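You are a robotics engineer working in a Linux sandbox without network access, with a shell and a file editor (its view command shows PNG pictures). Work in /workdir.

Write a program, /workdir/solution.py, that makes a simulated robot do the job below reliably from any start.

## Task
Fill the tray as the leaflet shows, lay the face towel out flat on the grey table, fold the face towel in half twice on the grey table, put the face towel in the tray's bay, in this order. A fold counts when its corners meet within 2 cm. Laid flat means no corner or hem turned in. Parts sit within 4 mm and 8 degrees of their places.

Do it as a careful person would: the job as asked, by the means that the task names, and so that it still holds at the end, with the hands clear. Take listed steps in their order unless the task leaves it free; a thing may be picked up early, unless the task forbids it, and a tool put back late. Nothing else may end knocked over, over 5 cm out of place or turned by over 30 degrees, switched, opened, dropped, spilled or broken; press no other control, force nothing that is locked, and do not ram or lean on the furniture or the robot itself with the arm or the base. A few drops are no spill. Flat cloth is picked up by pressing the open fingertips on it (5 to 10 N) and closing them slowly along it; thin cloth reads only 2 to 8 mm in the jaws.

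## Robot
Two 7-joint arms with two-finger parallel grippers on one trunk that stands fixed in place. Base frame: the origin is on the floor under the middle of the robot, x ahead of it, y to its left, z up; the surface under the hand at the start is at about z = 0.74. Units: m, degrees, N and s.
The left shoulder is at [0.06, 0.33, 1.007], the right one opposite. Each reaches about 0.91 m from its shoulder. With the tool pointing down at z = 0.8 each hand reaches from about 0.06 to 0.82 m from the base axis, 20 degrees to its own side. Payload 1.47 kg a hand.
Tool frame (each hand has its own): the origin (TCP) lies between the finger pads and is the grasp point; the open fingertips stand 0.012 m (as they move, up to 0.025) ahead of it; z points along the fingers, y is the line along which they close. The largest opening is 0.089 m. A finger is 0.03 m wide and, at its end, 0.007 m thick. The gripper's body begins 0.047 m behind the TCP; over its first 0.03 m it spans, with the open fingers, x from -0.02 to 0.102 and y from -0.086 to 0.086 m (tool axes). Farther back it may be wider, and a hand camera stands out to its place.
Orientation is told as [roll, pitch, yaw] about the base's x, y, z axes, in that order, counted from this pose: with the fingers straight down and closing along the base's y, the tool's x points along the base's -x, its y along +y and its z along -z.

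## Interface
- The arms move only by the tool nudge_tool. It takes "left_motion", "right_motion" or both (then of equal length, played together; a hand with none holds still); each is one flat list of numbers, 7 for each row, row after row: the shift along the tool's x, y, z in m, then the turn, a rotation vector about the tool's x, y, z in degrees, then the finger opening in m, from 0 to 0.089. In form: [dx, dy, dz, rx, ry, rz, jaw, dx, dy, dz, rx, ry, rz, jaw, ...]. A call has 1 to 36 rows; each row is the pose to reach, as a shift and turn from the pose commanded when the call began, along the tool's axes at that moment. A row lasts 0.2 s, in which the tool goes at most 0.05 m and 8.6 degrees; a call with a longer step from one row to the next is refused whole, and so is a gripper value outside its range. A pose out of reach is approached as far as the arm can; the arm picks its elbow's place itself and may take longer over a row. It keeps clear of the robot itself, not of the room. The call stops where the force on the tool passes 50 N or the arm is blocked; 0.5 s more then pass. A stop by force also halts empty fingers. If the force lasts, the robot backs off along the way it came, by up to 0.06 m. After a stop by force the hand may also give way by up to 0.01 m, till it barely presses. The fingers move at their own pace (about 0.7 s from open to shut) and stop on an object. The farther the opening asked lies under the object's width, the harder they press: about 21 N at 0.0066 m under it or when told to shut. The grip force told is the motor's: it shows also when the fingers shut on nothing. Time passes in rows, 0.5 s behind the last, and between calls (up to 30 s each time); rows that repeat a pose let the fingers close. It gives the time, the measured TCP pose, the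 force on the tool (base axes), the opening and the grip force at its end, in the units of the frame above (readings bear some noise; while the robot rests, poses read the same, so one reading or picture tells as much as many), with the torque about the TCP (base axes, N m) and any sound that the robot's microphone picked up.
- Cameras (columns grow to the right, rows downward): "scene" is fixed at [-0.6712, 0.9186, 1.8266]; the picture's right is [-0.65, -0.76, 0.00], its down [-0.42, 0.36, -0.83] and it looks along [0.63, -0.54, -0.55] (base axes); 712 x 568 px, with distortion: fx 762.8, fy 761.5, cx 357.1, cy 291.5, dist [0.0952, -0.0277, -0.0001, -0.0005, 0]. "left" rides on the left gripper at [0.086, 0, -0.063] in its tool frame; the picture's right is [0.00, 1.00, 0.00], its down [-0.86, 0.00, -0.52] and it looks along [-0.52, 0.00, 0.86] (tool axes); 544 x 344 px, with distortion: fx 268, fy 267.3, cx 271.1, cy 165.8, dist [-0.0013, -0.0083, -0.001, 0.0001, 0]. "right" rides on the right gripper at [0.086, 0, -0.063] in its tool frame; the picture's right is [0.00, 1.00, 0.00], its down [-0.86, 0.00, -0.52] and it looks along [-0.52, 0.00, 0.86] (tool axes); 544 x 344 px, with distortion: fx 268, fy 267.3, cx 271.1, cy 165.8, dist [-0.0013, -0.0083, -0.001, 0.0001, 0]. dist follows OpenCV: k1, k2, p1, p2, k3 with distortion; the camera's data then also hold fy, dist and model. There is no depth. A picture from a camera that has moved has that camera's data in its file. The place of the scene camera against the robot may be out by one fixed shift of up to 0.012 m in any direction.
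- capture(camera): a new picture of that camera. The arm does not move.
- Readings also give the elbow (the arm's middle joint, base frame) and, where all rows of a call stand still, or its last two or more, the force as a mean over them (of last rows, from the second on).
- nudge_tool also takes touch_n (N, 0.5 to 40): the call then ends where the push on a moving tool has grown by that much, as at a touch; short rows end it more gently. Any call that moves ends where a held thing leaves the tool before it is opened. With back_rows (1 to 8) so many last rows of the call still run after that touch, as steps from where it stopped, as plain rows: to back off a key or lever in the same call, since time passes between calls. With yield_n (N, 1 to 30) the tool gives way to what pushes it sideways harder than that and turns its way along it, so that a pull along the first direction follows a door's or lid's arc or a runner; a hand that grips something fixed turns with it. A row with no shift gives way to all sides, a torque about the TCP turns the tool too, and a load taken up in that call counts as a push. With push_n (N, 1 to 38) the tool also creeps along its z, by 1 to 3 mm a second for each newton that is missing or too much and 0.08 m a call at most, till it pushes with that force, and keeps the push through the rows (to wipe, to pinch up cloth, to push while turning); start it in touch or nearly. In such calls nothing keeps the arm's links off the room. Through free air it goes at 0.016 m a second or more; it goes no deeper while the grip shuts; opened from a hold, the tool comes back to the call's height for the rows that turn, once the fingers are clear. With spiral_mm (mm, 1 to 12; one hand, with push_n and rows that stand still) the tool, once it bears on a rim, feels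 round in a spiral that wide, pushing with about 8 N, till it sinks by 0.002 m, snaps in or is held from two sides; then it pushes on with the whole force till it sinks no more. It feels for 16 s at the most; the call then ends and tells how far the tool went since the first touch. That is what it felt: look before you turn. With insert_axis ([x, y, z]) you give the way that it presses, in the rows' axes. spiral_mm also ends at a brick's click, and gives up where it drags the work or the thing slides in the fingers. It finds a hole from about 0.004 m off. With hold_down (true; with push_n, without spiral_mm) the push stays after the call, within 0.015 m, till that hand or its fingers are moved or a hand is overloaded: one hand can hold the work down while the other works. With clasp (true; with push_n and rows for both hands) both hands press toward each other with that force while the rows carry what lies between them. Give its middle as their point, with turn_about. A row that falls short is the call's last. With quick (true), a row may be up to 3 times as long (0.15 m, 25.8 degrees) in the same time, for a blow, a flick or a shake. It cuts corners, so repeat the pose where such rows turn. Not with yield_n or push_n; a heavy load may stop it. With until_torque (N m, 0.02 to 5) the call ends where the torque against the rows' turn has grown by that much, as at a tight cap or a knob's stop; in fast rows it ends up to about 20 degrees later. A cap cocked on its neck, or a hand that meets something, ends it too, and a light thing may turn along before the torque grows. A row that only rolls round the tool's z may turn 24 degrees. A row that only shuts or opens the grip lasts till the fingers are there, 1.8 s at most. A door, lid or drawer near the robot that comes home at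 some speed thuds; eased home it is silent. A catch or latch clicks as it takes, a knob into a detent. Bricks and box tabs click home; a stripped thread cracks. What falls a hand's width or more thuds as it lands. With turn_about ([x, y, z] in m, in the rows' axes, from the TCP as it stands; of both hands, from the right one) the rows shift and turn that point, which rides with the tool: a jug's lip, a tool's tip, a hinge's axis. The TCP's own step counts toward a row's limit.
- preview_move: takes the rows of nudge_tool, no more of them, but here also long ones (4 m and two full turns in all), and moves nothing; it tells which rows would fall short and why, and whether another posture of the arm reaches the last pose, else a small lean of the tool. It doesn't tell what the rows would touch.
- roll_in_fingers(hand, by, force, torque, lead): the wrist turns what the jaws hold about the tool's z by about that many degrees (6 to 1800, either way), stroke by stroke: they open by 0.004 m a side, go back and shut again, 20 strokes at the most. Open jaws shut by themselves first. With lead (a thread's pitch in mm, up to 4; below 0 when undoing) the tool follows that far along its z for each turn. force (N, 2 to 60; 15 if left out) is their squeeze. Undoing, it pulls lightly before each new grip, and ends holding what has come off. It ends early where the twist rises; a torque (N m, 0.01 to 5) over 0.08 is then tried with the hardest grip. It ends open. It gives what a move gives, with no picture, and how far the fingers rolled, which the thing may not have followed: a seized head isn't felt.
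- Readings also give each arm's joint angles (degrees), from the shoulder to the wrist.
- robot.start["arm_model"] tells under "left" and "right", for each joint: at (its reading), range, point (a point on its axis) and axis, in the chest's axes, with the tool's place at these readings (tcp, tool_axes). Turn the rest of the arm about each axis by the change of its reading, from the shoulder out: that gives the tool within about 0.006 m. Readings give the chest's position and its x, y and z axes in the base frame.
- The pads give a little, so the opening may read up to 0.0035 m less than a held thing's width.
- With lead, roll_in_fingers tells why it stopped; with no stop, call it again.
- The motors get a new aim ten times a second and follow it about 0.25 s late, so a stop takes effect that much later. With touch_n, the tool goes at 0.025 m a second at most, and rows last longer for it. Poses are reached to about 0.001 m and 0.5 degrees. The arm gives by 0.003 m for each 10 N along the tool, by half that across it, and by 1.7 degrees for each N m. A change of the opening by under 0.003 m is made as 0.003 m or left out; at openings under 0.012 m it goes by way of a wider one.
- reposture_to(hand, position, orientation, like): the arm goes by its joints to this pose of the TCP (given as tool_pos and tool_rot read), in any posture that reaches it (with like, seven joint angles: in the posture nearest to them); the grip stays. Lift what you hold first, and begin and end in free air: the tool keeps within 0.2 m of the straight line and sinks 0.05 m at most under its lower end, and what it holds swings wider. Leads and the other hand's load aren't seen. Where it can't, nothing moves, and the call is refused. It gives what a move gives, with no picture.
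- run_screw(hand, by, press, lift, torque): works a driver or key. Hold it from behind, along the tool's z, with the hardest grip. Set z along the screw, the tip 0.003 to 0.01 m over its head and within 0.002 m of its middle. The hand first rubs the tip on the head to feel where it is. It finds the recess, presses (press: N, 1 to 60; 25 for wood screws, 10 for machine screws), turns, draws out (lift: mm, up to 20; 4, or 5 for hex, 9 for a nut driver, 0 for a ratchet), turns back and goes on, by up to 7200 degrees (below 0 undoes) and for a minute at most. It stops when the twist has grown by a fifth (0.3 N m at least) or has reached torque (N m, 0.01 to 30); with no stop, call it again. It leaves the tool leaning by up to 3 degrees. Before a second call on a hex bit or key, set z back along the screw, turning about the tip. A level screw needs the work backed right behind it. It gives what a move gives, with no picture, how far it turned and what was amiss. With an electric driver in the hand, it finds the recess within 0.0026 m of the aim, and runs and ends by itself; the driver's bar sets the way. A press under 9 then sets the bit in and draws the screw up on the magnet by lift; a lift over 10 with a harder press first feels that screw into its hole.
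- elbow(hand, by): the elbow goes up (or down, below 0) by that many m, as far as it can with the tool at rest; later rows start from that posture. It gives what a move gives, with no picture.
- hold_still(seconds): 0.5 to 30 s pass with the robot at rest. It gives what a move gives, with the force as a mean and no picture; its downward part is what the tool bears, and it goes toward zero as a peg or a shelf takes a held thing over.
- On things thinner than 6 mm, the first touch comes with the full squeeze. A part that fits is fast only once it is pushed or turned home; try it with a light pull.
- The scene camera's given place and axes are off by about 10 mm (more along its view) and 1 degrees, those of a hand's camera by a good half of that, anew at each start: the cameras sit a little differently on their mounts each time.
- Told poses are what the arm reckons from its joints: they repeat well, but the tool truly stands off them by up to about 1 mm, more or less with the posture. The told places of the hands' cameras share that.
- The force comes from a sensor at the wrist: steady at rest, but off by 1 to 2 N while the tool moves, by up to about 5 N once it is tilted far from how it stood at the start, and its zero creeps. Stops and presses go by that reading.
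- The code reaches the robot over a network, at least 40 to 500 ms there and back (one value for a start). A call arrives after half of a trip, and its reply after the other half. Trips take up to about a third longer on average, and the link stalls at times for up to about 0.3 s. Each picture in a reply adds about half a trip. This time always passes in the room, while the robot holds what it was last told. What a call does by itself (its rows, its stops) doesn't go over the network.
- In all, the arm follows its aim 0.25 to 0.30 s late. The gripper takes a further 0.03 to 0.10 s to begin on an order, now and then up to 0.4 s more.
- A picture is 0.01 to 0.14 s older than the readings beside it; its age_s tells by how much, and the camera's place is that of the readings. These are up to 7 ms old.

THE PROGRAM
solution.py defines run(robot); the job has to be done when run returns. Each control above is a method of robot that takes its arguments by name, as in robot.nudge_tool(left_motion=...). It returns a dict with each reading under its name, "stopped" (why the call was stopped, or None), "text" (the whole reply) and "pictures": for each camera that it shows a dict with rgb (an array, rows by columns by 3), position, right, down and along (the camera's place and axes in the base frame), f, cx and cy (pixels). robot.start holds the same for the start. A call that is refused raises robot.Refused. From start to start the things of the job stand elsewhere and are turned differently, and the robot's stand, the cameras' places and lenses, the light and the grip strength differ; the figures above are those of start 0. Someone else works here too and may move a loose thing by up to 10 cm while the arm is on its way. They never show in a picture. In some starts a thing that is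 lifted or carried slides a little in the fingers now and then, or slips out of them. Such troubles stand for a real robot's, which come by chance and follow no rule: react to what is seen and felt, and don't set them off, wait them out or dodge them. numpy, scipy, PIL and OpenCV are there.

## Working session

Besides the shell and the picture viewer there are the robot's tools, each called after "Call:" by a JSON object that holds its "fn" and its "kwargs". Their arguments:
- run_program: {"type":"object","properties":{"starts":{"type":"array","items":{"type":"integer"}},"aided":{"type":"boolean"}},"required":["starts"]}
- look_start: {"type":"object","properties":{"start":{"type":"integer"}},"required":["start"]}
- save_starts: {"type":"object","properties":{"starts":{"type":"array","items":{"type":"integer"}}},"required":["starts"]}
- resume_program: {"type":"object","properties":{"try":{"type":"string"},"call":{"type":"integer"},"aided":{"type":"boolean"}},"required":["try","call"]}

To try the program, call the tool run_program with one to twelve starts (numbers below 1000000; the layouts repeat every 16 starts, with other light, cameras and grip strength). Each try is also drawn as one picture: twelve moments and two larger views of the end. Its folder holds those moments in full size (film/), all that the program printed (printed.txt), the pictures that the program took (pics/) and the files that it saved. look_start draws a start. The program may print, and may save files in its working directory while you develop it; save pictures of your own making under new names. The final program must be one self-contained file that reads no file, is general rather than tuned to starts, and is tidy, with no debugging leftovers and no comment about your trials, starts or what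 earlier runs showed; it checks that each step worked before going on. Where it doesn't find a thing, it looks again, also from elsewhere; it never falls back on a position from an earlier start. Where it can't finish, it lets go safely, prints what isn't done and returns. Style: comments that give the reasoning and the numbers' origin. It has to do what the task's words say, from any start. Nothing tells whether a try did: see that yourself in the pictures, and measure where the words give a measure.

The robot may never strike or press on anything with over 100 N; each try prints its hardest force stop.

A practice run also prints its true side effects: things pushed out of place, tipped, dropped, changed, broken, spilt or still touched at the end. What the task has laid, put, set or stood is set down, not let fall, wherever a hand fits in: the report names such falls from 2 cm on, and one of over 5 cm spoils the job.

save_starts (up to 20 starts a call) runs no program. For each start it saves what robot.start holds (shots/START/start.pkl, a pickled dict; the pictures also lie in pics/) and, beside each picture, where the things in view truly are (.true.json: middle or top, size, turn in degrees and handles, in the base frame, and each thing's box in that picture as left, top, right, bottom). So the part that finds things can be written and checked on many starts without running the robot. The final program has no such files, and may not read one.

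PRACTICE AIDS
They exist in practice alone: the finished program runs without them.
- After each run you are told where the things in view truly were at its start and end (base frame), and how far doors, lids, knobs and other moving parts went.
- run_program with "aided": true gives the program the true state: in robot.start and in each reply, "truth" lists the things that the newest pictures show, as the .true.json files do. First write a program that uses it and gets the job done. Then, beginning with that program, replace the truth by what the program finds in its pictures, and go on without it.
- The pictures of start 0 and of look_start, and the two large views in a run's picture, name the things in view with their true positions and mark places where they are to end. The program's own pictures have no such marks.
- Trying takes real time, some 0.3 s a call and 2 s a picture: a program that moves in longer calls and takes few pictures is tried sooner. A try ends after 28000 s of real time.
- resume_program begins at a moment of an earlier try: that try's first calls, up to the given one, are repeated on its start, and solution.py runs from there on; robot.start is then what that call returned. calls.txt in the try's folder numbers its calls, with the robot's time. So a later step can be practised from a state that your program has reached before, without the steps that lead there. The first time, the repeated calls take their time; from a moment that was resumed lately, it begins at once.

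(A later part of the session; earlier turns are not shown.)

```bash
cd /workdir; cat src/40_things.py
```

```text
# ---------------------------------------------------------------------------------------
# The tray, its parts and the leaflet. Their sizes are measured in calibrated pictures.
# ---------------------------------------------------------------------------------------

# The tray's own axes: u from its middle toward the row of pockets, v to the left of that.
TRAY_HALF = (0.145, 0.118)
WALL_TOP, BLOCK_TOP, TRAY_FLOOR, DISH_FLOOR = 0.022, 0.018, 0.006, 0.0135
BLOCK_U, POCKET_U, BAY_U = 0.071, 0.1083, -0.034
BAY_HALF = (0.103, 0.110)

# body: height of the coloured part; top: radius of the flat top; pocket: its v in the tray;
# grip: height of the fingertips on the part, such that they stay over the 12 mm deep pocket.
# The order is the leaflet's. It also brings each bottle in between lower neighbours.
Part = namedtuple("Part", "name stuff radius height body top pocket grip")
DISH, SOAP, *BOTTLES = PARTS = (
    Part("soap dish", "grey", 0.028, 0.0225, 0.0225, 0.028, 0.083, 0.0135),
    Part("soap", "yellow", 0.0205, 0.0215, 0.0215, 0.0203, 0.083, 0.011),
    Part("foot soak jar", "blue", 0.019, 0.052, 0.040, 0.0168, -0.092, 0.022),
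    Part("lip balm", "orange", 0.010, 0.0623, 0.049, 0.0098, -0.010, 0.034),
    Part("body oil", "green", 0.013, 0.0723, 0.056, 0.0078, -0.047, 0.036),
    Part("bath foam", "pink", 0.015, 0.085, 0.066, 0.0088, 0.029, 0.045))
PLAY = 0.001                                  # a pocket's radius over its part's

# The leaflet's face, from the middle of its lower edge: half its width, its lean, its height.
LEAFLET = (0.21, 0.134, 0.265)
RING = np.array([heading(a) for a in np.arange(32) * 11.25])


class Spot(namedtuple("Spot", "x y yaw")):
    """Where a thing stands on the table; turns its own coordinates into the base's and back."""

    def world(self, local):
        return np.asarray(local) @ turn(UP * self.yaw).T + [self.x, self.y, TABLE]

    def local(self, points):
        return (np.asarray(points) - [self.x, self.y, TABLE]) @ turn(UP * self.yaw)


def plan_grid(low, high, pitch, z):
    """Points of a level rectangle; the first index runs along x, the second along y."""
    x, y = np.meshgrid(*[np.arange(low[k], high[k], pitch) for k in (0, 1)], indexing="ij")
    return np.stack([x, y, np.full_like(x, z)], -1)


WORK_AREA = (np.array([0.15, -0.75]), np.array([1.05, 0.85]))   # what the hands can get at


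def spot_tray(views):
    """The tray's rough place: the best fit of a wooden rectangle with grey round it."""
    pitch, best = 0.005, (0.0, None)
    grid = plan_grid(*WORK_AREA, pitch, TABLE + BLOCK_TOP)
    # The towel may lie in it, and so counts neither for it nor against it.
    wood = sum(np.nan_to_num(v.at(2 * v.shows("wood") + v.purple - 1, grid)) for v in views).clip(-1, 1)
    grey = sum(np.nan_to_num(v.at(v.shows("grey"), grid)) for v in views).clip(0, 1)
    patch = plan_grid((-0.22, -0.22), (0.221, 0.221), pitch, 0.0)
    for yaw in range(-40, 41, 4):             # the pockets face away from the robot
        out = (np.abs(patch @ turn(UP * yaw))[..., :2] - TRAY_HALF).max(-1)
        inside, around = out < 0, (out > 0) & (out < 0.025)
        score = sum(cv2.filter2D(image, -1, (part / part.sum()).astype(np.float32),
                                 borderType=cv2.BORDER_CONSTANT)
                    for image, part in ((wood, inside), (grey / 2, around)))
        at = np.unravel_index(np.argmax(score), score.shape)
        best = max(best, (score[at], Spot(*grid[at][:2], yaw)), key=lambda b: b[0])
    return best[1] if best[0] > 0.8 else None   # a whole tray scores 1.5


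def tray_edges(tray, view, reach):
    """Points of the tray (its own axes) with the pixel and normal of their edge in a view."""
    (long, wide), eye = TRAY_HALF, tray.local(view.place)
    corners = np.array([[long, -wide, 0], [long, wide, 0], [-long, wide, 0], [-long, -wide, 0]])
    outline, outward = [], []
    for k, normal in enumerate(RING[::8]):
        side = np.linspace(corners[k], corners[(k + 1) % 4], 32)[1:-1]
        if (eye - corners[k]) @ normal < 0:   # seen from outside, a wall ends at the table
            side[:, 2] = np.where(side[:, 0] > BLOCK_U, BLOCK_TOP, WALL_TOP)
        outline.append(side)
        outward.append(np.tile(normal, (len(side), 1)))
    kinds = [(view.warmth, np.vstack(outline), np.vstack(outward), "grey")]
    if reach <= 6:                            # farther off, one pocket is taken for another
        pockets = [p for p in PARTS if p is not SOAP]
        rims = [[POCKET_U, p.pocket, BLOCK_TOP] + RING * (p.radius + PLAY) for p in pockets]
        kinds.append((view.light, np.vstack(rims), np.tile(-RING, (len(pockets), 1)), "wood"))
    found = []
    for image, points, normals, beyond in kinds:
        ok, pixels, across = view.edges(image, tray.world(points),
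                                        normals @ turn(UP * tray.yaw).T, reach, 0.03)
        # The colours to both sides tell the tray's edges from those of things before it.
        ok &= sample(view.shows("wood"), pixels - 3 * across) > 0.5
        ok &= sample(view.shows(beyond), pixels + 4 * across) > 0.5
        found.append((points[ok], pixels[ok], across[ok]))
    return [np.vstack(column) for column in zip(*found)]


def fit_tray(tray, views, reaches, calibrate=False):
    """Fits the tray to its edges in views of one camera, and with calibrate that camera's
    mount too. Gives the tray and how many edge points lie within a pixel of it."""
    mount = views[0].mount
    for reach in reaches:
        edges = [tray_edges(tray, view, reach) for view in views]

        def misses(x):
            spot, error = Spot(*x[:3]), x[3:] if calibrate else mount
            off = [np.sum((view.project(spot.world(points), error) - pixels) * across, 1)
                   for view, (points, pixels, across) in zip(views, edges)]
            # What the edges leave open stays near: the mounts err by some 8 mm and 0.6 degrees.
            return np.concatenate(off + [(x - np.r_[tray, np.zeros(6)][:len(x)]) / scale])

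        scale = np.array([0.02, 0.02, 3.0] + [0.008] * 3 + [0.6] * 3)[:9 if calibrate else 3]
        fit = least_squares(misses, np.r_[tray, mount][:len(scale)], loss="cauchy",
                            f_scale=max(0.5, reach / 5), x_scale=scale)
        tray = Spot(*fit.x[:3])
        if calibrate:
            mount[:] = fit.x[3:]
    return tray, int(np.sum(np.abs(fit.fun[:-len(scale)]) < 1.0))


def spot_table_edge(views, tray):
    """The x of the table's near edge left of the tray: the first straight break in the grey."""
    grid = plan_grid((tray.x - 0.36, tray.y + 0.14), (tray.x - 0.10, tray.y + 0.6), 0.002, TABLE)
    breaks = np.zeros(len(grid) - 4)
    for view in views:
        light, strength = (view.at(view.masked(image), grid) for image in (view.light, view.strength))
        step = np.abs(np.log(light[4:] / light[:-4])) + np.abs(strength[4:] - strength[:-4])
        # The share of the line, as far as it is in sight, along which light or colour jump.
        breaks = np.maximum(breaks, np.sum(step > 0.15, 1) / np.maximum(np.isfinite(step).sum(1), 100))
    lines = ndimage.label(breaks > 0.8)[0]
    return float(grid[2:-2, 0, 0][lines == lines.max()].mean()) if lines.any() else None


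def leaflet_face(across, up):
    """Points of the leaflet's face (its own axes); across runs -1 to 1, up 0 to 1."""
    across, up = np.broadcast_arrays(across, up)
    return np.stack([up * LEAFLET[1], across * LEAFLET[0], up * LEAFLET[2]], -1)


def spot_leaflet(views, tray):
    """The leaflet stands beyond the tray: an outline with print inside and bare table outside."""
    along, up = np.linspace(-1, 1, 15), np.linspace(0.03, 0.4, 6)

    def outline(by):
        return np.vstack([leaflet_face(along, -by), leaflet_face(-1 - by, up), leaflet_face(1 + by, up)])

    points = np.vstack([outline(0.0), outline(0.07), outline(-0.25)])
    weights = np.repeat([1.0, -1.2, 0.5], len(points) // 3)
    lines = []
    for view in views:
        # Print and edges are sharp, shadows are soft.
        plain = np.abs(view.light - cv2.GaussianBlur(view.light, (0, 0), 1.5)) < 0.025
        lines.append(view.masked(np.exp(-(ndimage.distance_transform_edt(plain) / 2.5) ** 2)))
    spot = Spot(tray.x + 0.3, tray.y + 0.25, 0.0)
    for wide, pitch, turned, step in (((0.18, 0.3), 0.01, 30, 3.0), ((0.015, 0.02), 0.003, 3, 1.0)):
        grid = plan_grid(spot[:2] - np.array(wide), spot[:2] + np.array(wide), pitch, TABLE)
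        grid, tries = grid.reshape(-1, 1, 3), []
        for yaw in spot.yaw + np.arange(-turned, turned + 0.1, step):
            placed = grid + points @ turn(UP * yaw).T
            score = sum(np.nan_to_num(v.at(image, placed)) for v, image in zip(views, lines)) @ weights
            tries.append((score.max(), Spot(*grid[np.argmax(score), 0, :2], yaw)))
        score, spot = max(tries)
    return spot if score > 12 else None       # as if 12 outline points met a line


def top_image(view, part):
    """An image in which a part's top stands out: tops are white, but for the soap's."""
    return view.warmth if part is SOAP else view.white


def fit_top(view, part, foot, reach=4):
    """Fits a standing part's foot to the round edge of its top. Gives the foot and the share
    of the edge that lies within a pixel."""
    rim = RING * part.top + UP * part.height
    for reach in (reach, 2):
        ok, pixels, across = view.edges(top_image(view, part), foot + rim, RING, reach, 0.04)
        if ok.sum() < 8:
            return foot, 0.0
        fit = least_squares(lambda xy: np.sum((view.project(at_height(xy, foot[2]) + rim[ok])
                                               - pixels[ok]) * across[ok], 1),
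                            foot[:2], loss="cauchy", f_scale=0.5, x_scale=0.001)
        foot = at_height(fit.x, foot[2])
    return foot, np.sum(np.abs(fit.fun) < 1.3) / len(RING)


def body_colour(view, part, foot):
    """How much of the side that a standing part turns to the camera has the part's colour."""
    toward = bearing(view.place - foot)
    points = [foot + heading(toward + a) * part.radius * 0.7 + UP * part.body * f
              for a in (-50, 0, 50) for f in (0.3, 0.55, 0.8)]
    return float(np.mean(np.nan_to_num(view.at(view.shows(part.stuff), np.array(points)))))


def spot_tops(view, part, low, high, base=TABLE):
    """Feet of the places in a rectangle where a view has a top of the part's size and height."""
    pitch = 0.002
    grid = plan_grid(low, high, pitch, base + part.height)
    plan = np.nan_to_num(view.at(view.masked(top_image(view, part)), grid), nan=0.0)
    steps = [[np.roll(plan, np.round(-ray[:2] * r / pitch).astype(int), (0, 1))
              for r in (part.top - 0.003, part.top + 0.003)] for ray in RING[::2]]
    # Brighter inside than outside nearly all round: 13 of 16 rays.
    contrast = np.partition([inner - outer for inner, outer in steps], 3, axis=0)[3]
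    peaks = (contrast > 0.08) & (contrast == ndimage.maximum_filter(contrast, 9))
    order = np.argsort(-contrast[peaks])[:8]
    fits = [fit_top(view, part, at_height(point, base)) for point in grid[peaks][order]]
    return [foot for foot, share in fits if share > 0.7]


def spot_lying(view, part, base):
    """A bottle on its side: the middle of its body and the bearing of its axis, or None."""
    blobs, count = ndimage.label(ndimage.binary_opening(view.shows(part.stuff) > 0, iterations=2))
    patch, best = plan_grid((-0.06, -0.06), (0.0605, 0.0605), 0.0015, 0.0), (0.55, None, 0)
    for label in 1 + np.argsort(-np.bincount(blobs.ravel(), minlength=count + 1)[1:])[:3]:
        rough = view.on_plane(np.argwhere(blobs == label).mean(0)[::-1], base + part.radius)
        colour = np.nan_to_num(view.at(view.shows(part.stuff), rough + patch))
        for axis in range(0, 180, 3):
            out = (np.abs(patch @ turn(UP * axis))[..., :2] - [part.body / 2, part.radius]).max(-1)
            inside, around = out < 0, (out > 0) & (out < 0.006)
            # A perfect match scores 1.
            score = cv2.filter2D(colour, -1, np.float32(inside / inside.sum() - around / around.sum()))
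            at = np.unravel_index(np.argmax(score), score.shape)
            best = best_of([best, (score[at], rough + patch[at], axis)])
    log('lying', part.name, rnd(best[0], 2), best[1] is not None and rnd(best[1]), best[2])  #DEV
    return None if best[1] is None else best[1:]


def cap_bearing(views, part, middle, axis):
    """Which end of a lying bottle is capped: white plastic lies beyond the colour there, and
    shaded table beyond the other. The hand shades some views, so all of them have a say."""
    cap = plan_grid((part.body / 2 + 0.003, -part.top / 2),
                    (part.height - part.body / 2 - 0.001, part.top / 2), 0.002, 0.0)
    one, other = (middle + cap @ turn(UP * way).T for way in (axis, axis + 180))
    return axis + 180 * (sum(np.nansum(v.at(v.white, one) - v.at(v.white, other)) for v in views) < 0)
```

```bash
cd /workdir; cat src/45_cloth.py src/50_room.py
```

```text
# ---------------------------------------------------------------------------------------
# Seeing the towel
# ---------------------------------------------------------------------------------------

SIDE, LAYER = 0.297, 0.006                    # the spread towel's side; the thickness of a layer

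# A point of the outline that stands out. inward halves its angle; corner, 0 to 1, tells how
# much it looks like one of the towel's own corners and not like the end of a fold.
Vertex = namedtuple("Vertex", "point inward corner")


def fit_line(points):
    """A point of the best line through points, and its direction from the first to the last."""
    middle = points.mean(0)
    way = np.linalg.svd(points - middle, full_matrices=False)[2][0]
    return middle, way * np.sign(way @ (points[-1] - points[0]))


def meeting(one, other):
    """Where two level lines cross."""
    (a, u), (b, v) = one, other
    slant = np.cross(u, v)[2]
    return a + u * np.cross(b - a, v)[2] / (slant if abs(slant) > 1e-3 else 1e-3)


def sides_of(corners):
    """A quadrangle's sides: right, far, left, near."""
    return np.linalg.norm(corners - np.roll(corners, -1, 0), axis=1)


def layer_ends(view, corner, outward):
    """Looks at an open corner of the folded towel from above. Gives the corners of the top layer
    and of the whole stack; outward holds the directions of the two edges that meet there."""
    steps = np.arange(-0.07, 0.025, 0.0005)
    grid = corner + steps[:, None, None] * outward[0] + steps[:, None] * outward[1]
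    light = view.at(view.masked(np.log(view.light)), grid)
    bare = ndimage.gaussian_filter(np.nan_to_num(view.at(view.purple, grid), nan=1.0), 2) < 0.5
    # A hem casts a sharp dark line. Shadows and the weave stay under a third of this steepness.
    falls = [ndimage.gaussian_filter(light, sigma, order) < -0.014
             for sigma, order in (((1.5, 5), (1, 0)), ((5, 1.5), (0, 1)))]
    found = []
    for ends in ([bare | fall for fall in falls], [bare, bare]):
        first = [np.argmax(end, axis) for axis, end in enumerate(ends)]
        at = np.array([50, 50])
        for _ in range(4):                    # each edge is read 4 to 20 mm before the other one
            at = np.array([np.median(first[k][max(at[1 - k] - 40, 0):max(at[1 - k] - 8, 1)])
                           for k in (0, 1)], int)
        found.append(grid[tuple(at)])
    return found


class Cloth:
    """The towel in views that differ by a shift of the camera. outline runs round it
    anticlockwise in 1 mm steps, or is None where they don't show it."""

    def __init__(self, views, around):
        self.views, self.outline, pitch = views, None, 0.001
        grid = plan_grid(around[:2] - 0.33, around[:2] + 0.33, pitch, TABLE + LAYER / 2)
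        plans = [view.at(view.purple, grid) for view in views]
        plan = np.nan_to_num(np.fmin.reduce(plans))   # any view that sees past it rules it out
        solid = ndimage.binary_opening(ndimage.gaussian_filter(plan, 0.8) > 0.5)
        rims = cv2.findContours(np.uint8(solid), cv2.RETR_EXTERNAL, cv2.CHAIN_APPROX_NONE)[0]
        rim = max(rims, key=cv2.contourArea, default=None)
        if rim is None or cv2.contourArea(rim) * pitch ** 2 < 0.1 * SIDE ** 2:
            return
        self.share = cv2.contourArea(rim) * pitch ** 2 / SIDE ** 2
        points = ndimage.gaussian_filter1d(grid[rim[:, 0, 1], rim[:, 0, 0]], 1.0, axis=0, mode="wrap")
        if np.cross(points, np.roll(points, -1, 0))[:, 2].sum() < 0:
            points = points[::-1]
        run = np.r_[0, np.cumsum(np.linalg.norm(np.diff(points, axis=0), axis=1))]
        self.outline = np.column_stack([np.interp(np.arange(0, run[-1], pitch), run, c) for c in points.T])
        self.middle = (self.outline.min(0) + self.outline.max(0)) / 2
        # The weave, freed from shading, for matching the views.
        self.weave = []
        for view in views:
            light = np.log(view.rgb.sum(2))
            fine = cv2.GaussianBlur(light, (0, 0), 0.7) - cv2.GaussianBlur(light, (0, 0), 3.0)
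            self.weave.append(view.masked(fine / np.sqrt(cv2.GaussianBlur(fine ** 2, (0, 0), 3.0) + 1e-6)))

    def lift(self, point):
        """The point of the cloth that the view most nearly overhead shows at a place of the
        plan: along that ray, where a 16 mm patch of weave and outline agrees in all views."""
        seeing = [k for k, v in enumerate(self.views) if np.isfinite(v.at(v.purple, point))]
        first = min(seeing or [0], key=lambda k: span(self.views[k].place - point))
        eye, heights = self.views[first].place, TABLE + np.arange(-0.004, 0.08, 0.001)
        patch = point + plan_grid((-0.008, -0.008), (0.0081, 0.0081), 0.001, 0.0).reshape(-1, 3)
        rays = eye + (patch - eye) * ((heights - eye[2]) / (point[2] - eye[2]))[:, None, None]
        weave = np.array([v.at(image, rays) for v, image in zip(self.views, self.weave)])
        purple = np.array([v.at(v.purple, rays) for v in self.views])
        misses = np.nan_to_num(((weave - weave[first]) * purple[first]) ** 2, nan=1.5)
        misses += np.nan_to_num(10 * (purple - purple[first]) ** 2)
        return rays[np.argmin(misses.sum((0, 2)))].mean(0)

    def stretch(self, first, last):
        return self.outline[np.arange(first, last) % len(self.outline)]

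    @cached_property
    def vertices(self):
        """Where the outline turns by 30 degrees or more within 20 mm to each side."""
        before, after = (np.roll(self.outline, k, 0) - self.outline for k in (20, -20))
        bend = np.degrees(np.arctan2(np.cross(after, before)[:, 2], -np.sum(before * after, 1)))
        found = []
        for k in np.flatnonzero((bend > 30) & (bend == ndimage.maximum_filter1d(bend, 41, mode="wrap"))):
            sides = self.stretch(k - 36, k - 5), self.stretch(k + 6, k + 37)
            lines = [fit_line(side) for side in sides]
            angle = np.degrees(np.arccos(np.clip(-lines[0][1] @ lines[1][1], -1, 1)))
            crooked = max(np.abs(np.cross(s - a, u)[:, 2]).max() for s, (a, u) in zip(sides, lines))
            blunt = span(meeting(*lines) - self.outline[k])
            inward = unit(lines[1][1] - lines[0][1])
            near, far = (self.lift(self.outline[k] + inward * d) for d in (0.012, 0.028))
            # A corner is square, sharp, straight-sided and one layer high.
            odd = [(angle - 90) / 20, max(blunt - 0.002, 0) / 0.005, crooked / 0.004,
                   max(near[2] - TABLE - LAYER - 0.002, 0) / 0.003, max(far[2] - TABLE - LAYER, 0) / 0.016]
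            found.append(Vertex(near - inward * 0.012, inward, float(np.exp(-np.sum(np.square(odd)) / 2))))
            self.notes = getattr(self, 'notes', []) + [(angle, blunt * 1e3, crooked * 1e3, (near[2] - TABLE) * 1e3, (far[2] - TABLE) * 1e3)]  #DEV
        return found

    def quadrangle(self):
        """The corners of the four lines that the outline follows, anticlockwise from the near
        right one, and how far the outline strays from those lines."""
        box = cv2.boxPoints(cv2.minAreaRect(np.float32(self.outline[:, :2])))
        ends = sorted(np.argmin(np.linalg.norm(self.outline[:, :2] - b, axis=1)) for b in box)
        ends.append(ends[0] + len(self.outline))
        if np.diff(ends).min() < 40:
            return None, 1.0
        sides = [self.stretch(a, b) for a, b in zip(ends, ends[1:])]
        lines = [fit_line(side[8:-8]) for side in sides]
        corners = np.array([meeting(lines[k - 1], lines[k]) for k in range(4)])
        stray = max(np.abs(np.cross(s - a, u)[:, 2]).max() for s, (a, u) in zip(sides, lines))
        stray = max(stray, *(span(c - s[0]) for c, s in zip(corners, sides)))
        return np.roll(corners, -np.argmin(corners[:, 0] + corners[:, 1]), 0), stray

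    def flat(self):
        """The corners if it lies spread out, else None. Cloth does not stretch, so a ridge or a
        turned-in hem shows as a short side, and a turned-in corner as a dent."""
        corners, stray = self.quadrangle()
        log('  quad', corners is not None and rnd(sides_of(corners)), 'stray %.4f share %.3f' % (stray, self.share))  #DEV
        return corners if stray < 0.0075 and sides_of(corners).min() > SIDE - 0.008 else None

# ---------------------------------------------------------------------------------------
# What stands where, and moving among it
# ---------------------------------------------------------------------------------------

OVER_ALL = TABLE + 0.115                      # 24 mm over the tallest part in its pocket


class Room:
    """Keeps the places of the things on the table up to date and the hands clear of them."""

    def __init__(self, arms):
        self.arms = arms
        self.tray = self.leaflet = self.edge = None
        self.feet = {}                        # standing part: the middle of its underside
        self.seated = set()                   # parts that are in their places

    def surface(self, part, point):
        """The point under this one at which a part would come to rest."""
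        if part is SOAP and span(point - self.feet.get(DISH, UP)) < DISH.radius - SOAP.radius:
            return at_height(point, self.feet[DISH][2] + DISH_FLOOR)
        u, v, _ = self.tray.local(point)
        if abs(u) > TRAY_HALF[0] or abs(v) > TRAY_HALF[1]:
            return at_height(point, TABLE)
        sunk = u < BLOCK_U or any(np.hypot(u - POCKET_U, v - p.pocket) < p.radius / 2 for p in PARTS)
        return at_height(point, TABLE + (TRAY_FLOOR if sunk else BLOCK_TOP))

    def gap(self, centres, radii, but=()):
        """The least distance of balls from the things on the table, but for those named."""
        gaps = [np.full(len(radii), 1.0)]
        if self.tray and self.tray not in but:
            local = self.tray.local(centres)
            out = np.c_[np.abs(local[:, :2]) - TRAY_HALF, local[:, 2] - WALL_TOP]
            hollow = (np.abs(local[:, :2] - [BAY_U, 0.0]) - BAY_HALF).max(1)
            gaps.append(np.hypot(np.linalg.norm(np.maximum(out, 0), axis=1), np.minimum(hollow, 0)))
        if self.leaflet:                      # taken as a solid wedge on its 0.193 deep base
            local = self.leaflet.local(centres)
            face = local @ unit([-LEAFLET[2], 0.0, LEAFLET[1]])
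            out = np.c_[np.maximum(face, local[:, 0] - 0.193), np.abs(local[:, 1]) - LEAFLET[0],
                        local[:, 2] - LEAFLET[2]]
            gaps.append(np.linalg.norm(np.maximum(out, 0), axis=1) + np.minimum(out.max(1), 0))
        for part, foot in self.feet.items():
            if part not in but:
                off = centres - foot
                for radius, height in ((part.radius, part.body), (part.top, part.height)):
                    out = np.c_[np.hypot(off[:, 0], off[:, 1]) - radius, off[:, 2] - height]
                    gaps.append(np.linalg.norm(np.maximum(out, 0), axis=1))
        return float((np.min(gaps, 0) - radii).min())

    def route(self, hand, goal, height=OVER_ALL):
        """Up, across and down to a goal; round the leaflet on the robot's side if need be."""
        up, over = (at_least(p, height) for p in (self.arms.pose(hand), goal))
        across = self.arms.rows({hand: [up, over]})[hand]
        halfway = min(across, key=lambda p: np.linalg.norm(2 * p.tip - up.tip - over.tip))
        routes = []
        for back in (0.0, 0.05, 0.1, 0.15, 0.2):
            way = [up, drawn_in(hand, halfway._replace(tip=halfway.tip - [back, 0, 0])), over]
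            gap = min(self.gap(*hand_balls(p)) for p in self.arms.rows({hand: way})[hand])
            routes.append((min(gap, 0.02) - back / 100, way + [goal]))
            if gap >= 0.02:
                break
        return max(routes, key=lambda r: r[0])[1]

    def travel(self, goals):
        """Takes empty hands to poses. An arm that has wound itself up is set right by its
        joints, high up and near its shoulder, where the swing of that meets nothing."""
        self.arms.go({hand: self.route(hand, goal) for hand, goal in goals.items()}, 0.045)
        for hand, goal in goals.items():
            if not self.arms.near(hand, goal) and not self.arms.wound(hand):
                self.arms.go({hand: self.route(hand, goal)})
            if self.arms.wound(hand) or not self.arms.near(hand, goal):
                way = bearing(goal.tip - SHOULDER[hand])
                home = Pose(at_height(SHOULDER[hand], TABLE + 0.3) + heading(way) * 0.38,
                            facing(way + 180), self.arms.jaw[hand])
                log('UNWIND', hand, self.arms.now[hand + '_joint angles'])  #DEV
                self.arms.go({hand: self.route(hand, home)}, 0.045)
                self.arms.unwind(hand, home)
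                log('  unwound', hand, self.arms.now[hand + '_joint angles'])  #DEV
                if not self.arms.go({hand: self.route(hand, goal)}, 0.045):
                    raise Unfinished(f"the {hand} arm cannot get to {np.round(goal.tip, 2)}")

    def carry(self, hand, goal, load, radius):
        """Carries a part to above a goal, no higher than 22 mm over what lies on the way, so
        that it does not fall far if it slips. load: points of its axis, in the tool's axes."""
        def clear(pose):
            centres, radii = hand_balls(pose)
            centres = np.vstack([centres, pose.tip + load @ pose.axes.T])
            radii = np.r_[radii, np.full(len(load), radius)]
            return min(self.gap(centres, radii), np.min(centres[:, 2] - radii) - TABLE) > 0.022

        start = self.arms.pose(hand)
        halfway = self.route(hand, goal)[1]
        halfway = halfway._replace(tip=at_height(halfway.tip, goal.tip[2]))
        low = [start] + [drawn_in(hand, p) for p in self.arms.rows({hand: [halfway, goal]}, 0.025)[hand]]
        lifts = [next((h for h in np.arange(0.01, 0.125, 0.01) if clear(raised(p, h))), 0.12) for p in low]
        return self.arms.go({hand: [raised(p, h) for p, h in
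                                    zip(low, ndimage.maximum_filter1d(lifts, 3))]}, 0.03)

    def vantage(self, hand, target, distance, twist=0.0):
        """A looking pose, with the wrist turned by twist from the middle of its range."""
        target = at_height(target, TABLE)
        return looking(hand, target, distance, bearing(target - SHOULDER[hand]) + 180.0 + twist)

    def view(self, hand, target, distance, twist=0.0):
        self.travel({hand: self.vantage(hand, target, distance, twist)})
        return self.arms.look(hand)

    def parking(self, hand):
        """Out at its own side, high over the table."""
        return self.vantage(hand, [0.42, SHOULDER[hand][1] * (2.0 if hand == "left" else 1.5)], 0.40)

    def park(self, hand):
        self.travel({hand: self.parking(hand)})

    def leave(self):
        """Lowers whatever the hands hold till it touches, lets go, and takes them well away."""
        held = {hand: self.arms.pose(hand) for hand in HANDS if self.arms.shut[hand]}
        if held:
            self.arms.go({hand: pose._replace(tip=at_height(pose.tip, TABLE + 0.01))
                          for hand, pose in held.items()}, step=0.005, touch_n=3.0)
        for hand in held:
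            self.arms.release(hand, min(OPEN, self.arms.width(hand) + 0.02))
            self.arms.go({hand: at_least(self.arms.pose(hand), OVER_ALL)}, step=0.025)
        self.travel({hand: self.parking(hand) for hand in HANDS})

    def depth(self, right, left):
        """The x up to which the table is free of the leaflet between two values of y."""
        if self.leaflet is None:
            return self.edge + 0.37
        foot = self.leaflet.world(leaflet_face(np.linspace(-1, 1, 22), 0.0))
        return min(foot[(foot[:, 1] > right) & (foot[:, 1] < left), 0], default=self.edge + 0.6)

    def survey(self):
        """Finds the tray, calibrates both cameras on it, then finds the leaflet and the parts."""
        views = {hand: [] for hand in HANDS}
        # From 0.45 up, a picture covers 0.55 of the table's depth and 0.9 of its width.
        for x, y in ((0.68, 0.27), (0.44, 0.30), (0.55, 0.18), (0.55, 0.48)):
            self.travel({h: self.vantage(h, [x, y * np.sign(SHOULDER[h][1])], 0.45) for h in HANDS})
            for hand in HANDS:
                views[hand].append(self.arms.look(hand))
            self.tray = spot_tray(views["left"] + views["right"])
            if self.tray and len(views["left"]) > 1:
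                break
        if self.tray is None:
            raise Unfinished("the tray was not found")
        wide = views["left"] + views["right"]
        for hand, rounds in (("left", ((0.30, -60), (0.28, 60), (0.22, 0))),
                             ("right", ((0.28, 75), (0.28, -75), (0.19, 0)))):
            self.park(OTHER[hand])
            views[hand] += self.calibrate(hand, views[hand], rounds)
        self.leaflet, edge = spot_leaflet(wide, self.tray), spot_table_edge(wide, self.tray)
        for x, distance, twist in ((-0.14, 0.3, 70), (0.2, 0.45, 0), (-0.14, 0.3, -70), (0.3, 0.45, 40)):
            if not (self.leaflet if x > 0 else edge):
                self.park("right")
                wide.append(self.view("left", self.tray.world([x, 0.3, 0]), distance, twist))
                self.park("left")
                self.leaflet, edge = spot_leaflet(wide, self.tray), spot_table_edge(wide, self.tray)
        self.edge = edge or self.tray.x - TRAY_HALF[0]   # the table reaches at least that far
        self.spot_parts(views["right"])
        log('tray', rnd(self.tray), 'edge', self.edge, 'leaflet', self.leaflet and rnd(self.leaflet), {p.name: rnd(f) for p, f in self.feet.items()})  #DEV

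    def calibrate(self, hand, earlier, rounds):
        """Turning the camera parts its sideways error from the tray's place, and changing its
        height parts its tilt from its shift. If the fit is poor, the tray was moved meanwhile."""
        for _ in range(3):
            views = [self.view(hand, self.tray.world([0.05, 0, 0]), distance, twist)
                     for distance, twist in rounds]
            self.arms.mount[hand][:] = 0.0
            self.tray = spot_tray(views[-2:]) or self.tray
            self.tray = fit_tray(self.tray, earlier + views, (25, 10, 6, 3, 3), True)[0]
            counts = [fit_tray(self.tray, [view], (3,))[1] for view in views]
            log('calibrated', hand, rnd(self.arms.mount[hand] * [1e3, 1e3, 1e3, 1, 1, 1], 1), rnd(self.tray, 4), counts)  #DEV
            if min(counts) > 90:              # of 280 edge points, a picture shows about 200
                return views
            earlier = []
        raise Unfinished(f"the {hand} camera could not be calibrated on the tray")

    def on_leaflet(self, view, point):
        if self.leaflet is None:
            return False
        corners = self.leaflet.world(leaflet_face(np.array([-1, 1, 1, -1]), np.array([0, 0, 1, 1])))
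        rim = np.vstack([np.linspace(corners[k - 1], corners[k], 8) for k in range(4)])
        return cv2.pointPolygonTest(np.float32(view.project(rim)),
                                    tuple(np.float32(view.project(point))), False) > 0

    def spot_parts(self, views, bases=(TABLE,)):
        """Brings the places of the loose standing parts up to date. A top counts where the
        part was before, or where some view shows the part's colour under it."""
        for part in [p for p in PARTS if p not in self.seated]:
            known, found = self.feet.get(part), []
            for view in views:
                middle = view.on_plane(view.centre, TABLE)[:2]
                wide = 1.1 * (view.place[2] - TABLE)
                for base in bases:
                    for foot in spot_tops(view, part, middle - wide, middle + wide, base):
                        foot, share = fit_top(view, part, self.surface(part, foot))
                        colour = max(body_colour(other, part, foot) for other in views)
                        same = known is not None and span(foot - known) < 0.004
                        if share > 0.7 and (same or colour > 0.25) and self.may_lie(view, foot):
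                            found.append((same + colour - np.linalg.norm(view.place - foot), foot))
            if found:
                self.feet[part] = max(found, key=lambda f: f[0])[1]

    def may_lie(self, view, point):
        """Whether a part seen there is real: not print on the leaflet, not on another table."""
        return (np.all(point[:2] > WORK_AREA[0]) and np.all(point[:2] < WORK_AREA[1])
                and not self.on_leaflet(view, point))

    def search(self, part, last=None):
        """Looks for a part round a place, then over all the table on the tray's side. A
        standing part is noted; of a fallen bottle, the middle and the cap's bearing are given."""
        last = self.feet.pop(part, last)
        places = [] if last is None else [(last, 0.3, 0), (last + [0.08, -0.05, 0], 0.33, 50)]
        places += [(self.tray.world([u, v, 0]), 0.4, twist) for u, v, twist in (
            (0.25, -0.2, 0), (-0.05, -0.25, 40), (0.1, -0.38, -40), (0.3, -0.05, 0), (0.0, 0.15, 0))]
        views = []
        for place, distance, twist in places:
            views = views[-2:] + [self.view("right", place, distance, twist)]
            self.spot_parts(views, (TABLE, TABLE + BLOCK_TOP))
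            lying = part in BOTTLES and part not in self.feet and spot_lying(views[-1], part, TABLE)
            if lying and self.may_lie(views[-1], lying[0]):
                # Seen aslant, a standing bottle looks the same, so look from straight above.
                views.append(self.view("right", lying[0], 0.22))
                self.spot_parts(views[-2:], (TABLE, TABLE + BLOCK_TOP))
                lying = spot_lying(views[-1], part, self.surface(part, lying[0])[2])
                if lying and part not in self.feet:
                    return lying[0], cap_bearing(views, part, *lying)
            if part in self.feet:
                return None
        raise Unfinished(f"the {part.name} was not found")

    def track_tray(self, view):
        """Refits the tray in a close view. Tells whether it still stands about where it did."""
        tray, count = fit_tray(self.tray, [view], (6, 3))
        log('track', count, rnd((np.array(tray) - self.tray) * [1e3, 1e3, 1], 2))  #DEV
        if count < 60:                        # less than two pockets' worth of edge points
            return False
        self.move_tray(tray)
        return True

    def refind_tray(self, hand):
        for distance, twist in ((0.38, 0), (0.42, 50), (0.42, -50)):
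            view = self.view(hand, self.tray.world([0.03, 0, 0]), distance, twist)
            rough = spot_tray([view])
            if rough:
                tray, count = fit_tray(rough, [view], (15, 6, 3))
                if count > 60:
                    return self.move_tray(tray)
        raise Unfinished("the tray was lost from sight")

    def move_tray(self, tray):
        for part in self.seated:
            self.feet[part] = tray.world(self.tray.local(self.feet[part]))
        self.tray = tray
```

```bash
cd /workdir; cat src/60_fill.py src/90_run.py
```

```text
# ---------------------------------------------------------------------------------------
# Filling the tray. The parts stand on the right, so the right hand does it.
# ---------------------------------------------------------------------------------------

class Filler:
    HAND = "right"
    LOOSE = 0.016                             # the jaws pass a part with 8 mm to each side
    ROOMY = 0.015                             # more room round the hand than this gains nothing

    def __init__(self, room):
        self.room, self.arms = room, room.arms

    def seat(self, part):
        """Where a part's foot belongs, and how deep that lies under the rim round it."""
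        if part is SOAP:
            return self.room.feet[DISH] + UP * DISH_FLOOR, DISH.height - DISH_FLOOR
        return self.room.tray.world([POCKET_U, part.pocket, TRAY_FLOOR]), BLOCK_TOP - TRAY_FLOOR

    def ease(self, hold, but=()):
        """Scores a hold that is come to from above, in metres of room; -1 is out of reach."""
        if not (twist_ok(self.HAND, hold) and in_reach(self.HAND, hold)
                and in_reach(self.HAND, raised(hold, 0.11))):
            return -1.0
        loose = opened(hold, hold.jaw + self.LOOSE)
        gap = min(self.room.gap(*hand_balls(raised(loose, h)), but) for h in (0, 0.02, 0.05, 0.1))
        return min(gap, self.ROOMY) - 2e-5 * abs(wrist_twist(self.HAND, hold) - 180)

    def best_hold(self, part, foot, tilt):
        """The score and pose of the best hold on a part that stands at foot, with the fingers
        tilted about their closing line. Parts are round, so the yaw is free."""
        in_place = foot[2] > TABLE and self.room.tray.local(foot)[0] > BLOCK_U
        but = (part, DISH, self.room.tray) if in_place else (part,)
        yaws = bearing(foot - SHOULDER[self.HAND]) + np.arange(50, 311, 10)
        holds = [Pose(foot + UP * part.grip, facing(y, tilt, y), 2 * part.radius) for y in yaws]
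        return best_of((self.ease(hold, but), hold) for hold in holds)

    def best_spare(self, part, tilt, under, twists):
        """The score and pose for setting a part down on free table beside the tray. under is
        the point, in the tool's axes, that is to meet the table."""
        options = []
        for spot in self.room.tray.world(plan_grid((-0.04, -0.32), (0.2, -0.19), 0.06, 0.0)).reshape(-1, 3):
            free = self.room.gap(spot[None] + UP * 0.02, np.array([0.05]))
            for yaw in bearing(spot - SHOULDER[self.HAND]) + np.array(twists):
                axes = facing(yaw, tilt, yaw)
                hold = Pose(spot - axes @ under, axes, 2 * part.radius)
                options.append((min(self.ease(hold), free), hold))
        return best_of(options)

    def plan(self, part):
        """The least tilt at which the hand has reach and room at both ends of the move."""
        best = (-0.5, None)
        for tilt in (0, -8, 8, -16, 16, -24, 24, -32, 32, -40, -48):
            if best[0] < self.ROOMY - 2e-4 * abs(tilt):
                ends = [self.best_hold(part, foot, tilt)[0] for foot in (self.room.feet[part], self.seat(part)[0])]
                best = best_of([best, (min(ends) - 2e-4 * abs(tilt), tilt)])
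        log('plan', part.name, rnd(best[0], 4), best[1])  #DEV
        if best[1] is None:
            raise Unfinished(f"the {part.name} or its place is out of reach")
        return best[1]

    def take(self, hold, top):
        """Comes down on a part whose top is at that height and grips it. Tells if that worked."""
        hand, loose = self.HAND, opened(hold, hold.jaw + self.LOOSE)
        self.arms.go({hand: at_least(loose, top + 0.015)})
        if self.arms.go({hand: loose}, step=0.005, touch_n=5.0) and self.arms.grip(hand, hold.jaw):
            return True
        log('grip failed', self.arms.width(hand))  #DEV
        self.arms.release(hand, loose.jaw)
        return False

    def let_go(self, hold):
        self.arms.release(self.HAND, hold.jaw + 0.012)
        self.arms.go({self.HAND: at_least(self.arms.pose(self.HAND), OVER_ALL)}, step=0.025)

    def set_down(self, part, goal, load):
        """Carries the held part to a pose over bare table and lowers it till it touches."""
        hand = self.HAND
        self.room.carry(hand, goal, load, part.radius)
        if self.arms.holds(hand, goal.jaw):
            here = self.arms.pose(hand)
            down = here._replace(tip=at_height(here.tip, goal.tip[2] - 0.006))
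            self.arms.go({hand: down}, step=0.003, touch_n=3.0)
        self.let_go(goal)

    def pick(self, part):
        """One attempt to take a standing part. Gives the tilt of the hold, or None."""
        hand, room = self.HAND, self.room
        tilt, planned = self.plan(part), dict(room.feet)
        hold = self.best_hold(part, planned[part], tilt)[1]
        room.travel({hand: at_least(opened(hold, hold.jaw + self.LOOSE), OVER_ALL)})
        view = self.arms.look(hand)
        room.spot_parts([view])
        foot, share = fit_top(view, part, room.feet[part])
        devpart(self.arms, 'seen', part, foot, share, 'yaw', round(yaw_and_swing(hold.axes)[0]))  #DEV
        if share < 0.6:
            del room.feet[part]
        elif all(span(room.feet[p] - planned.get(p, UP)) < 0.008 for p in room.feet):   # none moved
            if self.take(hold._replace(tip=foot + UP * part.grip), foot[2] + part.height):
                del room.feet[part]
                return tilt
        return None

    def stand_up(self, part, middle, cap):
        """Takes a fallen bottle aslant from its cap's end and turns it upright about the jaws'
        closing line. The 90 degrees are shared out so that the camera clears the table both
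        times. Where the arm cannot come from that end, it only lays the bottle more handily."""
        rest = self.room.surface(part, middle)
        foot = middle - heading(cap) * part.body / 2
        ways = [(0, -55, 35, (100, 140, 180, 220, 260)), (180, 30, -60, (150, 180, 210))]
        ways += [(flip, tilt, tilt, twists) for tilt in (0, -25, 20)
                 for flip, twists in ((0, (180,)), (180, (50, 310)))]
        options = []
        for flip, tilt, then, twists in ways:
            corner = 0.002 + 0.015 * abs(np.sin(np.radians(tilt)))   # of the 30 mm wide finger
            hold = Pose(rest + UP * corner, facing(cap + flip, tilt, cap + flip), 2 * part.radius)
            under = ((foot if then != tilt else rest) - hold.tip) @ hold.axes
            score, goal = self.best_spare(part, then, under, twists)
            options.append((min(score, self.ease(hold)) - 0.008 * (then == tilt), hold, goal))
        score, hold, goal = best_of(options)
        log('stand up', rnd(score, 4), rnd(hold.tip), rnd(hold.axes[:, 2], 2), rnd(goal.tip), rnd(goal.axes[:, 2], 2))  #DEV
        if score < -0.5:
            raise Unfinished(f"the {part.name} has fallen out of reach")
        self.room.travel({self.HAND: at_least(opened(hold, hold.jaw + self.LOOSE), OVER_ALL)})
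        if self.take(hold, middle[2] + part.radius + 0.01):
            axis = foot + np.outer([part.radius / 2, part.height - part.radius / 2], heading(cap))
            self.set_down(part, goal, (axis - hold.tip) @ hold.axes)

    def insert(self, hold, depth):
        """Lowers the held part into its place. Tells whether it went past the rim."""
        hand = self.HAND

        def lower():
            here = self.arms.pose(hand)
            self.arms.go({hand: here._replace(tip=at_height(here.tip, hold.tip[2] - 0.003))},
                         step=0.002, touch_n=4.0)
            log('touch', rnd((self.arms.pose(hand).tip - hold.tip) * 1e3, 1))  #DEV
            return self.arms.pose(hand).tip[2] - hold.tip[2] < 0.45 * depth

        self.arms.go({hand: raised(hold, depth + 0.008)}, step=0.025)
        if lower() or lower():                # brushing the rim also ends the first descent
            return True
        here = self.arms.pose(hand)
        self.arms.play({hand: [here] * 4}, push_n=6.0, spiral_mm=4.0,
                       insert_axis=[float(v) for v in -here.axes[2]])
        log('spiral', rnd((self.arms.pose(hand).tip - hold.tip) * 1e3, 1))  #DEV
        return self.arms.pose(hand).tip[2] - hold.tip[2] < 0.45 * depth

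    def place(self, part, tilt):
        """One attempt to set the held part in. Whatever happens, the hand ends empty."""
        hand, room = self.HAND, self.room
        hold = self.best_hold(part, self.seat(part)[0], tilt)[1]
        up = hold.axes[2]                     # the part's axis, in the tool's axes
        load = np.outer(np.array([part.radius, part.height]) - part.grip, up)
        there = room.carry(hand, raised(hold, 0.04), load, part.radius)
        if not self.arms.holds(hand, hold.jaw):
            log('LOST', part.name, (truth() or {}).get(TN[part.name]))  #DEV
            return self.let_go(hold)
        view = self.arms.look(hand)
        steady = there and room.track_tray(view)
        if steady and part is SOAP:
            room.feet[DISH] = fit_top(view, DISH, room.feet[DISH])[0]
        devpart(self.arms, 'in hand', part, self.arms.pose(hand).tip - UP * part.grip, 0, 'yaw', round(yaw_and_swing(hold.axes)[0]))  #DEV
        seat, depth = self.seat(part)
        hold = hold._replace(tip=seat + UP * part.grip)
        if steady and self.insert(hold, depth):
            self.let_go(hold)
            foot, share = fit_top(self.arms.look(hand), part, seat)
            devpart(self.arms, 'placed', part, foot, share, 'vs seat', rnd((foot - seat) * 1e3, 1))  #DEV
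            if self.is_seated(part, foot, share):
                room.feet[part] = seat
                room.seated.add(part)
        else:
            # It has slid in the fingers, or the tray has been moved: start afresh.
            log('PUT BACK', part.name, there, steady)  #DEV
            self.set_down(part, self.best_spare(part, tilt, -up * part.grip, (90, 135, 180, 225, 270))[1], load)
            room.refind_tray(hand)

    def is_seated(self, part, foot, share):
        """A part on the rim would show 8 mm too high, which reads as 4 mm or more aside."""
        return share > 0.6 and span(foot - self.seat(part)[0]) < 0.0035

    def fill(self, part):
        room, last = self.room, None
        for _ in range(14):                   # a fall costs up to three rounds
            lying = None if part in room.feet else room.search(part, last)
            if lying:
                self.stand_up(part, *lying)
            elif part in room.feet and self.is_seated(part, room.feet[part], 1.0):
                room.seated.add(part)
            elif (tilt := self.pick(part)) is not None:
                self.place(part, tilt)
            if part in room.seated:
                return
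            last = at_height(self.arms.pose(self.HAND).tip, TABLE)
        raise Unfinished(f"the {part.name} could not be set into its place")

    def check(self):
        """Looks whether all parts still sit in their places, and strikes out those that don't."""
        room, doubtful = self.room, list(PARTS)
        room.park("left")
        room.refind_tray(self.HAND)
        for v, twist in ((0.0, 0), (0.08, 50), (-0.06, -50), (0.04, -90)):
            if doubtful:
                view = room.view(self.HAND, room.tray.world([POCKET_U, v, 0.0]), 0.25, twist)
                room.track_tray(view)
                log('check', [(p.name, rnd((f - room.feet[p])[:2] * 1e3, 1), s) for p in doubtful for f, s in [fit_top(view, p, room.feet[p])]])  #DEV
                doubtful = [p for p in doubtful if not self.is_seated(p, *fit_top(view, p, room.feet[p]))]
        for part in set(doubtful + [SOAP] * (DISH in doubtful)):
            room.seated.remove(part)
            del room.feet[part]
        return not doubtful

    def run(self):
        for part in PARTS:
            if part not in self.room.seated:
                self.fill(part)



def run(robot):
    """The steps in their order. If one fails, or a part has left its place by the end, the work
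    is taken up again from the first step that does not hold."""
    room = Room(Arms(robot))
    DEV['truth'] = robot.start.get('truth')  #DEV
    for _ in range(3):
        undone = "the tray is not filled, and the towel is not folded or in its bay"
        try:
            room.leave() if room.edge else room.survey()
            Filler(room).run()
            undone = "the towel is not folded in its bay"
            Folder(room).run()
            undone = "not all parts are in their places"
            if Filler(room).check():
                undone = None
                break
        except (Unfinished, robot.Refused) as reason:
            undone += f" ({reason})"
        log('UNFINISHED', undone)  #DEV
    try:
        room.leave()
    except (Unfinished, robot.Refused) as reason:
        print(f"The hands could not be parked ({reason}).")
    print(f"Not done: {undone}." if undone else "The tray is filled and the folded towel is in its bay.")
```

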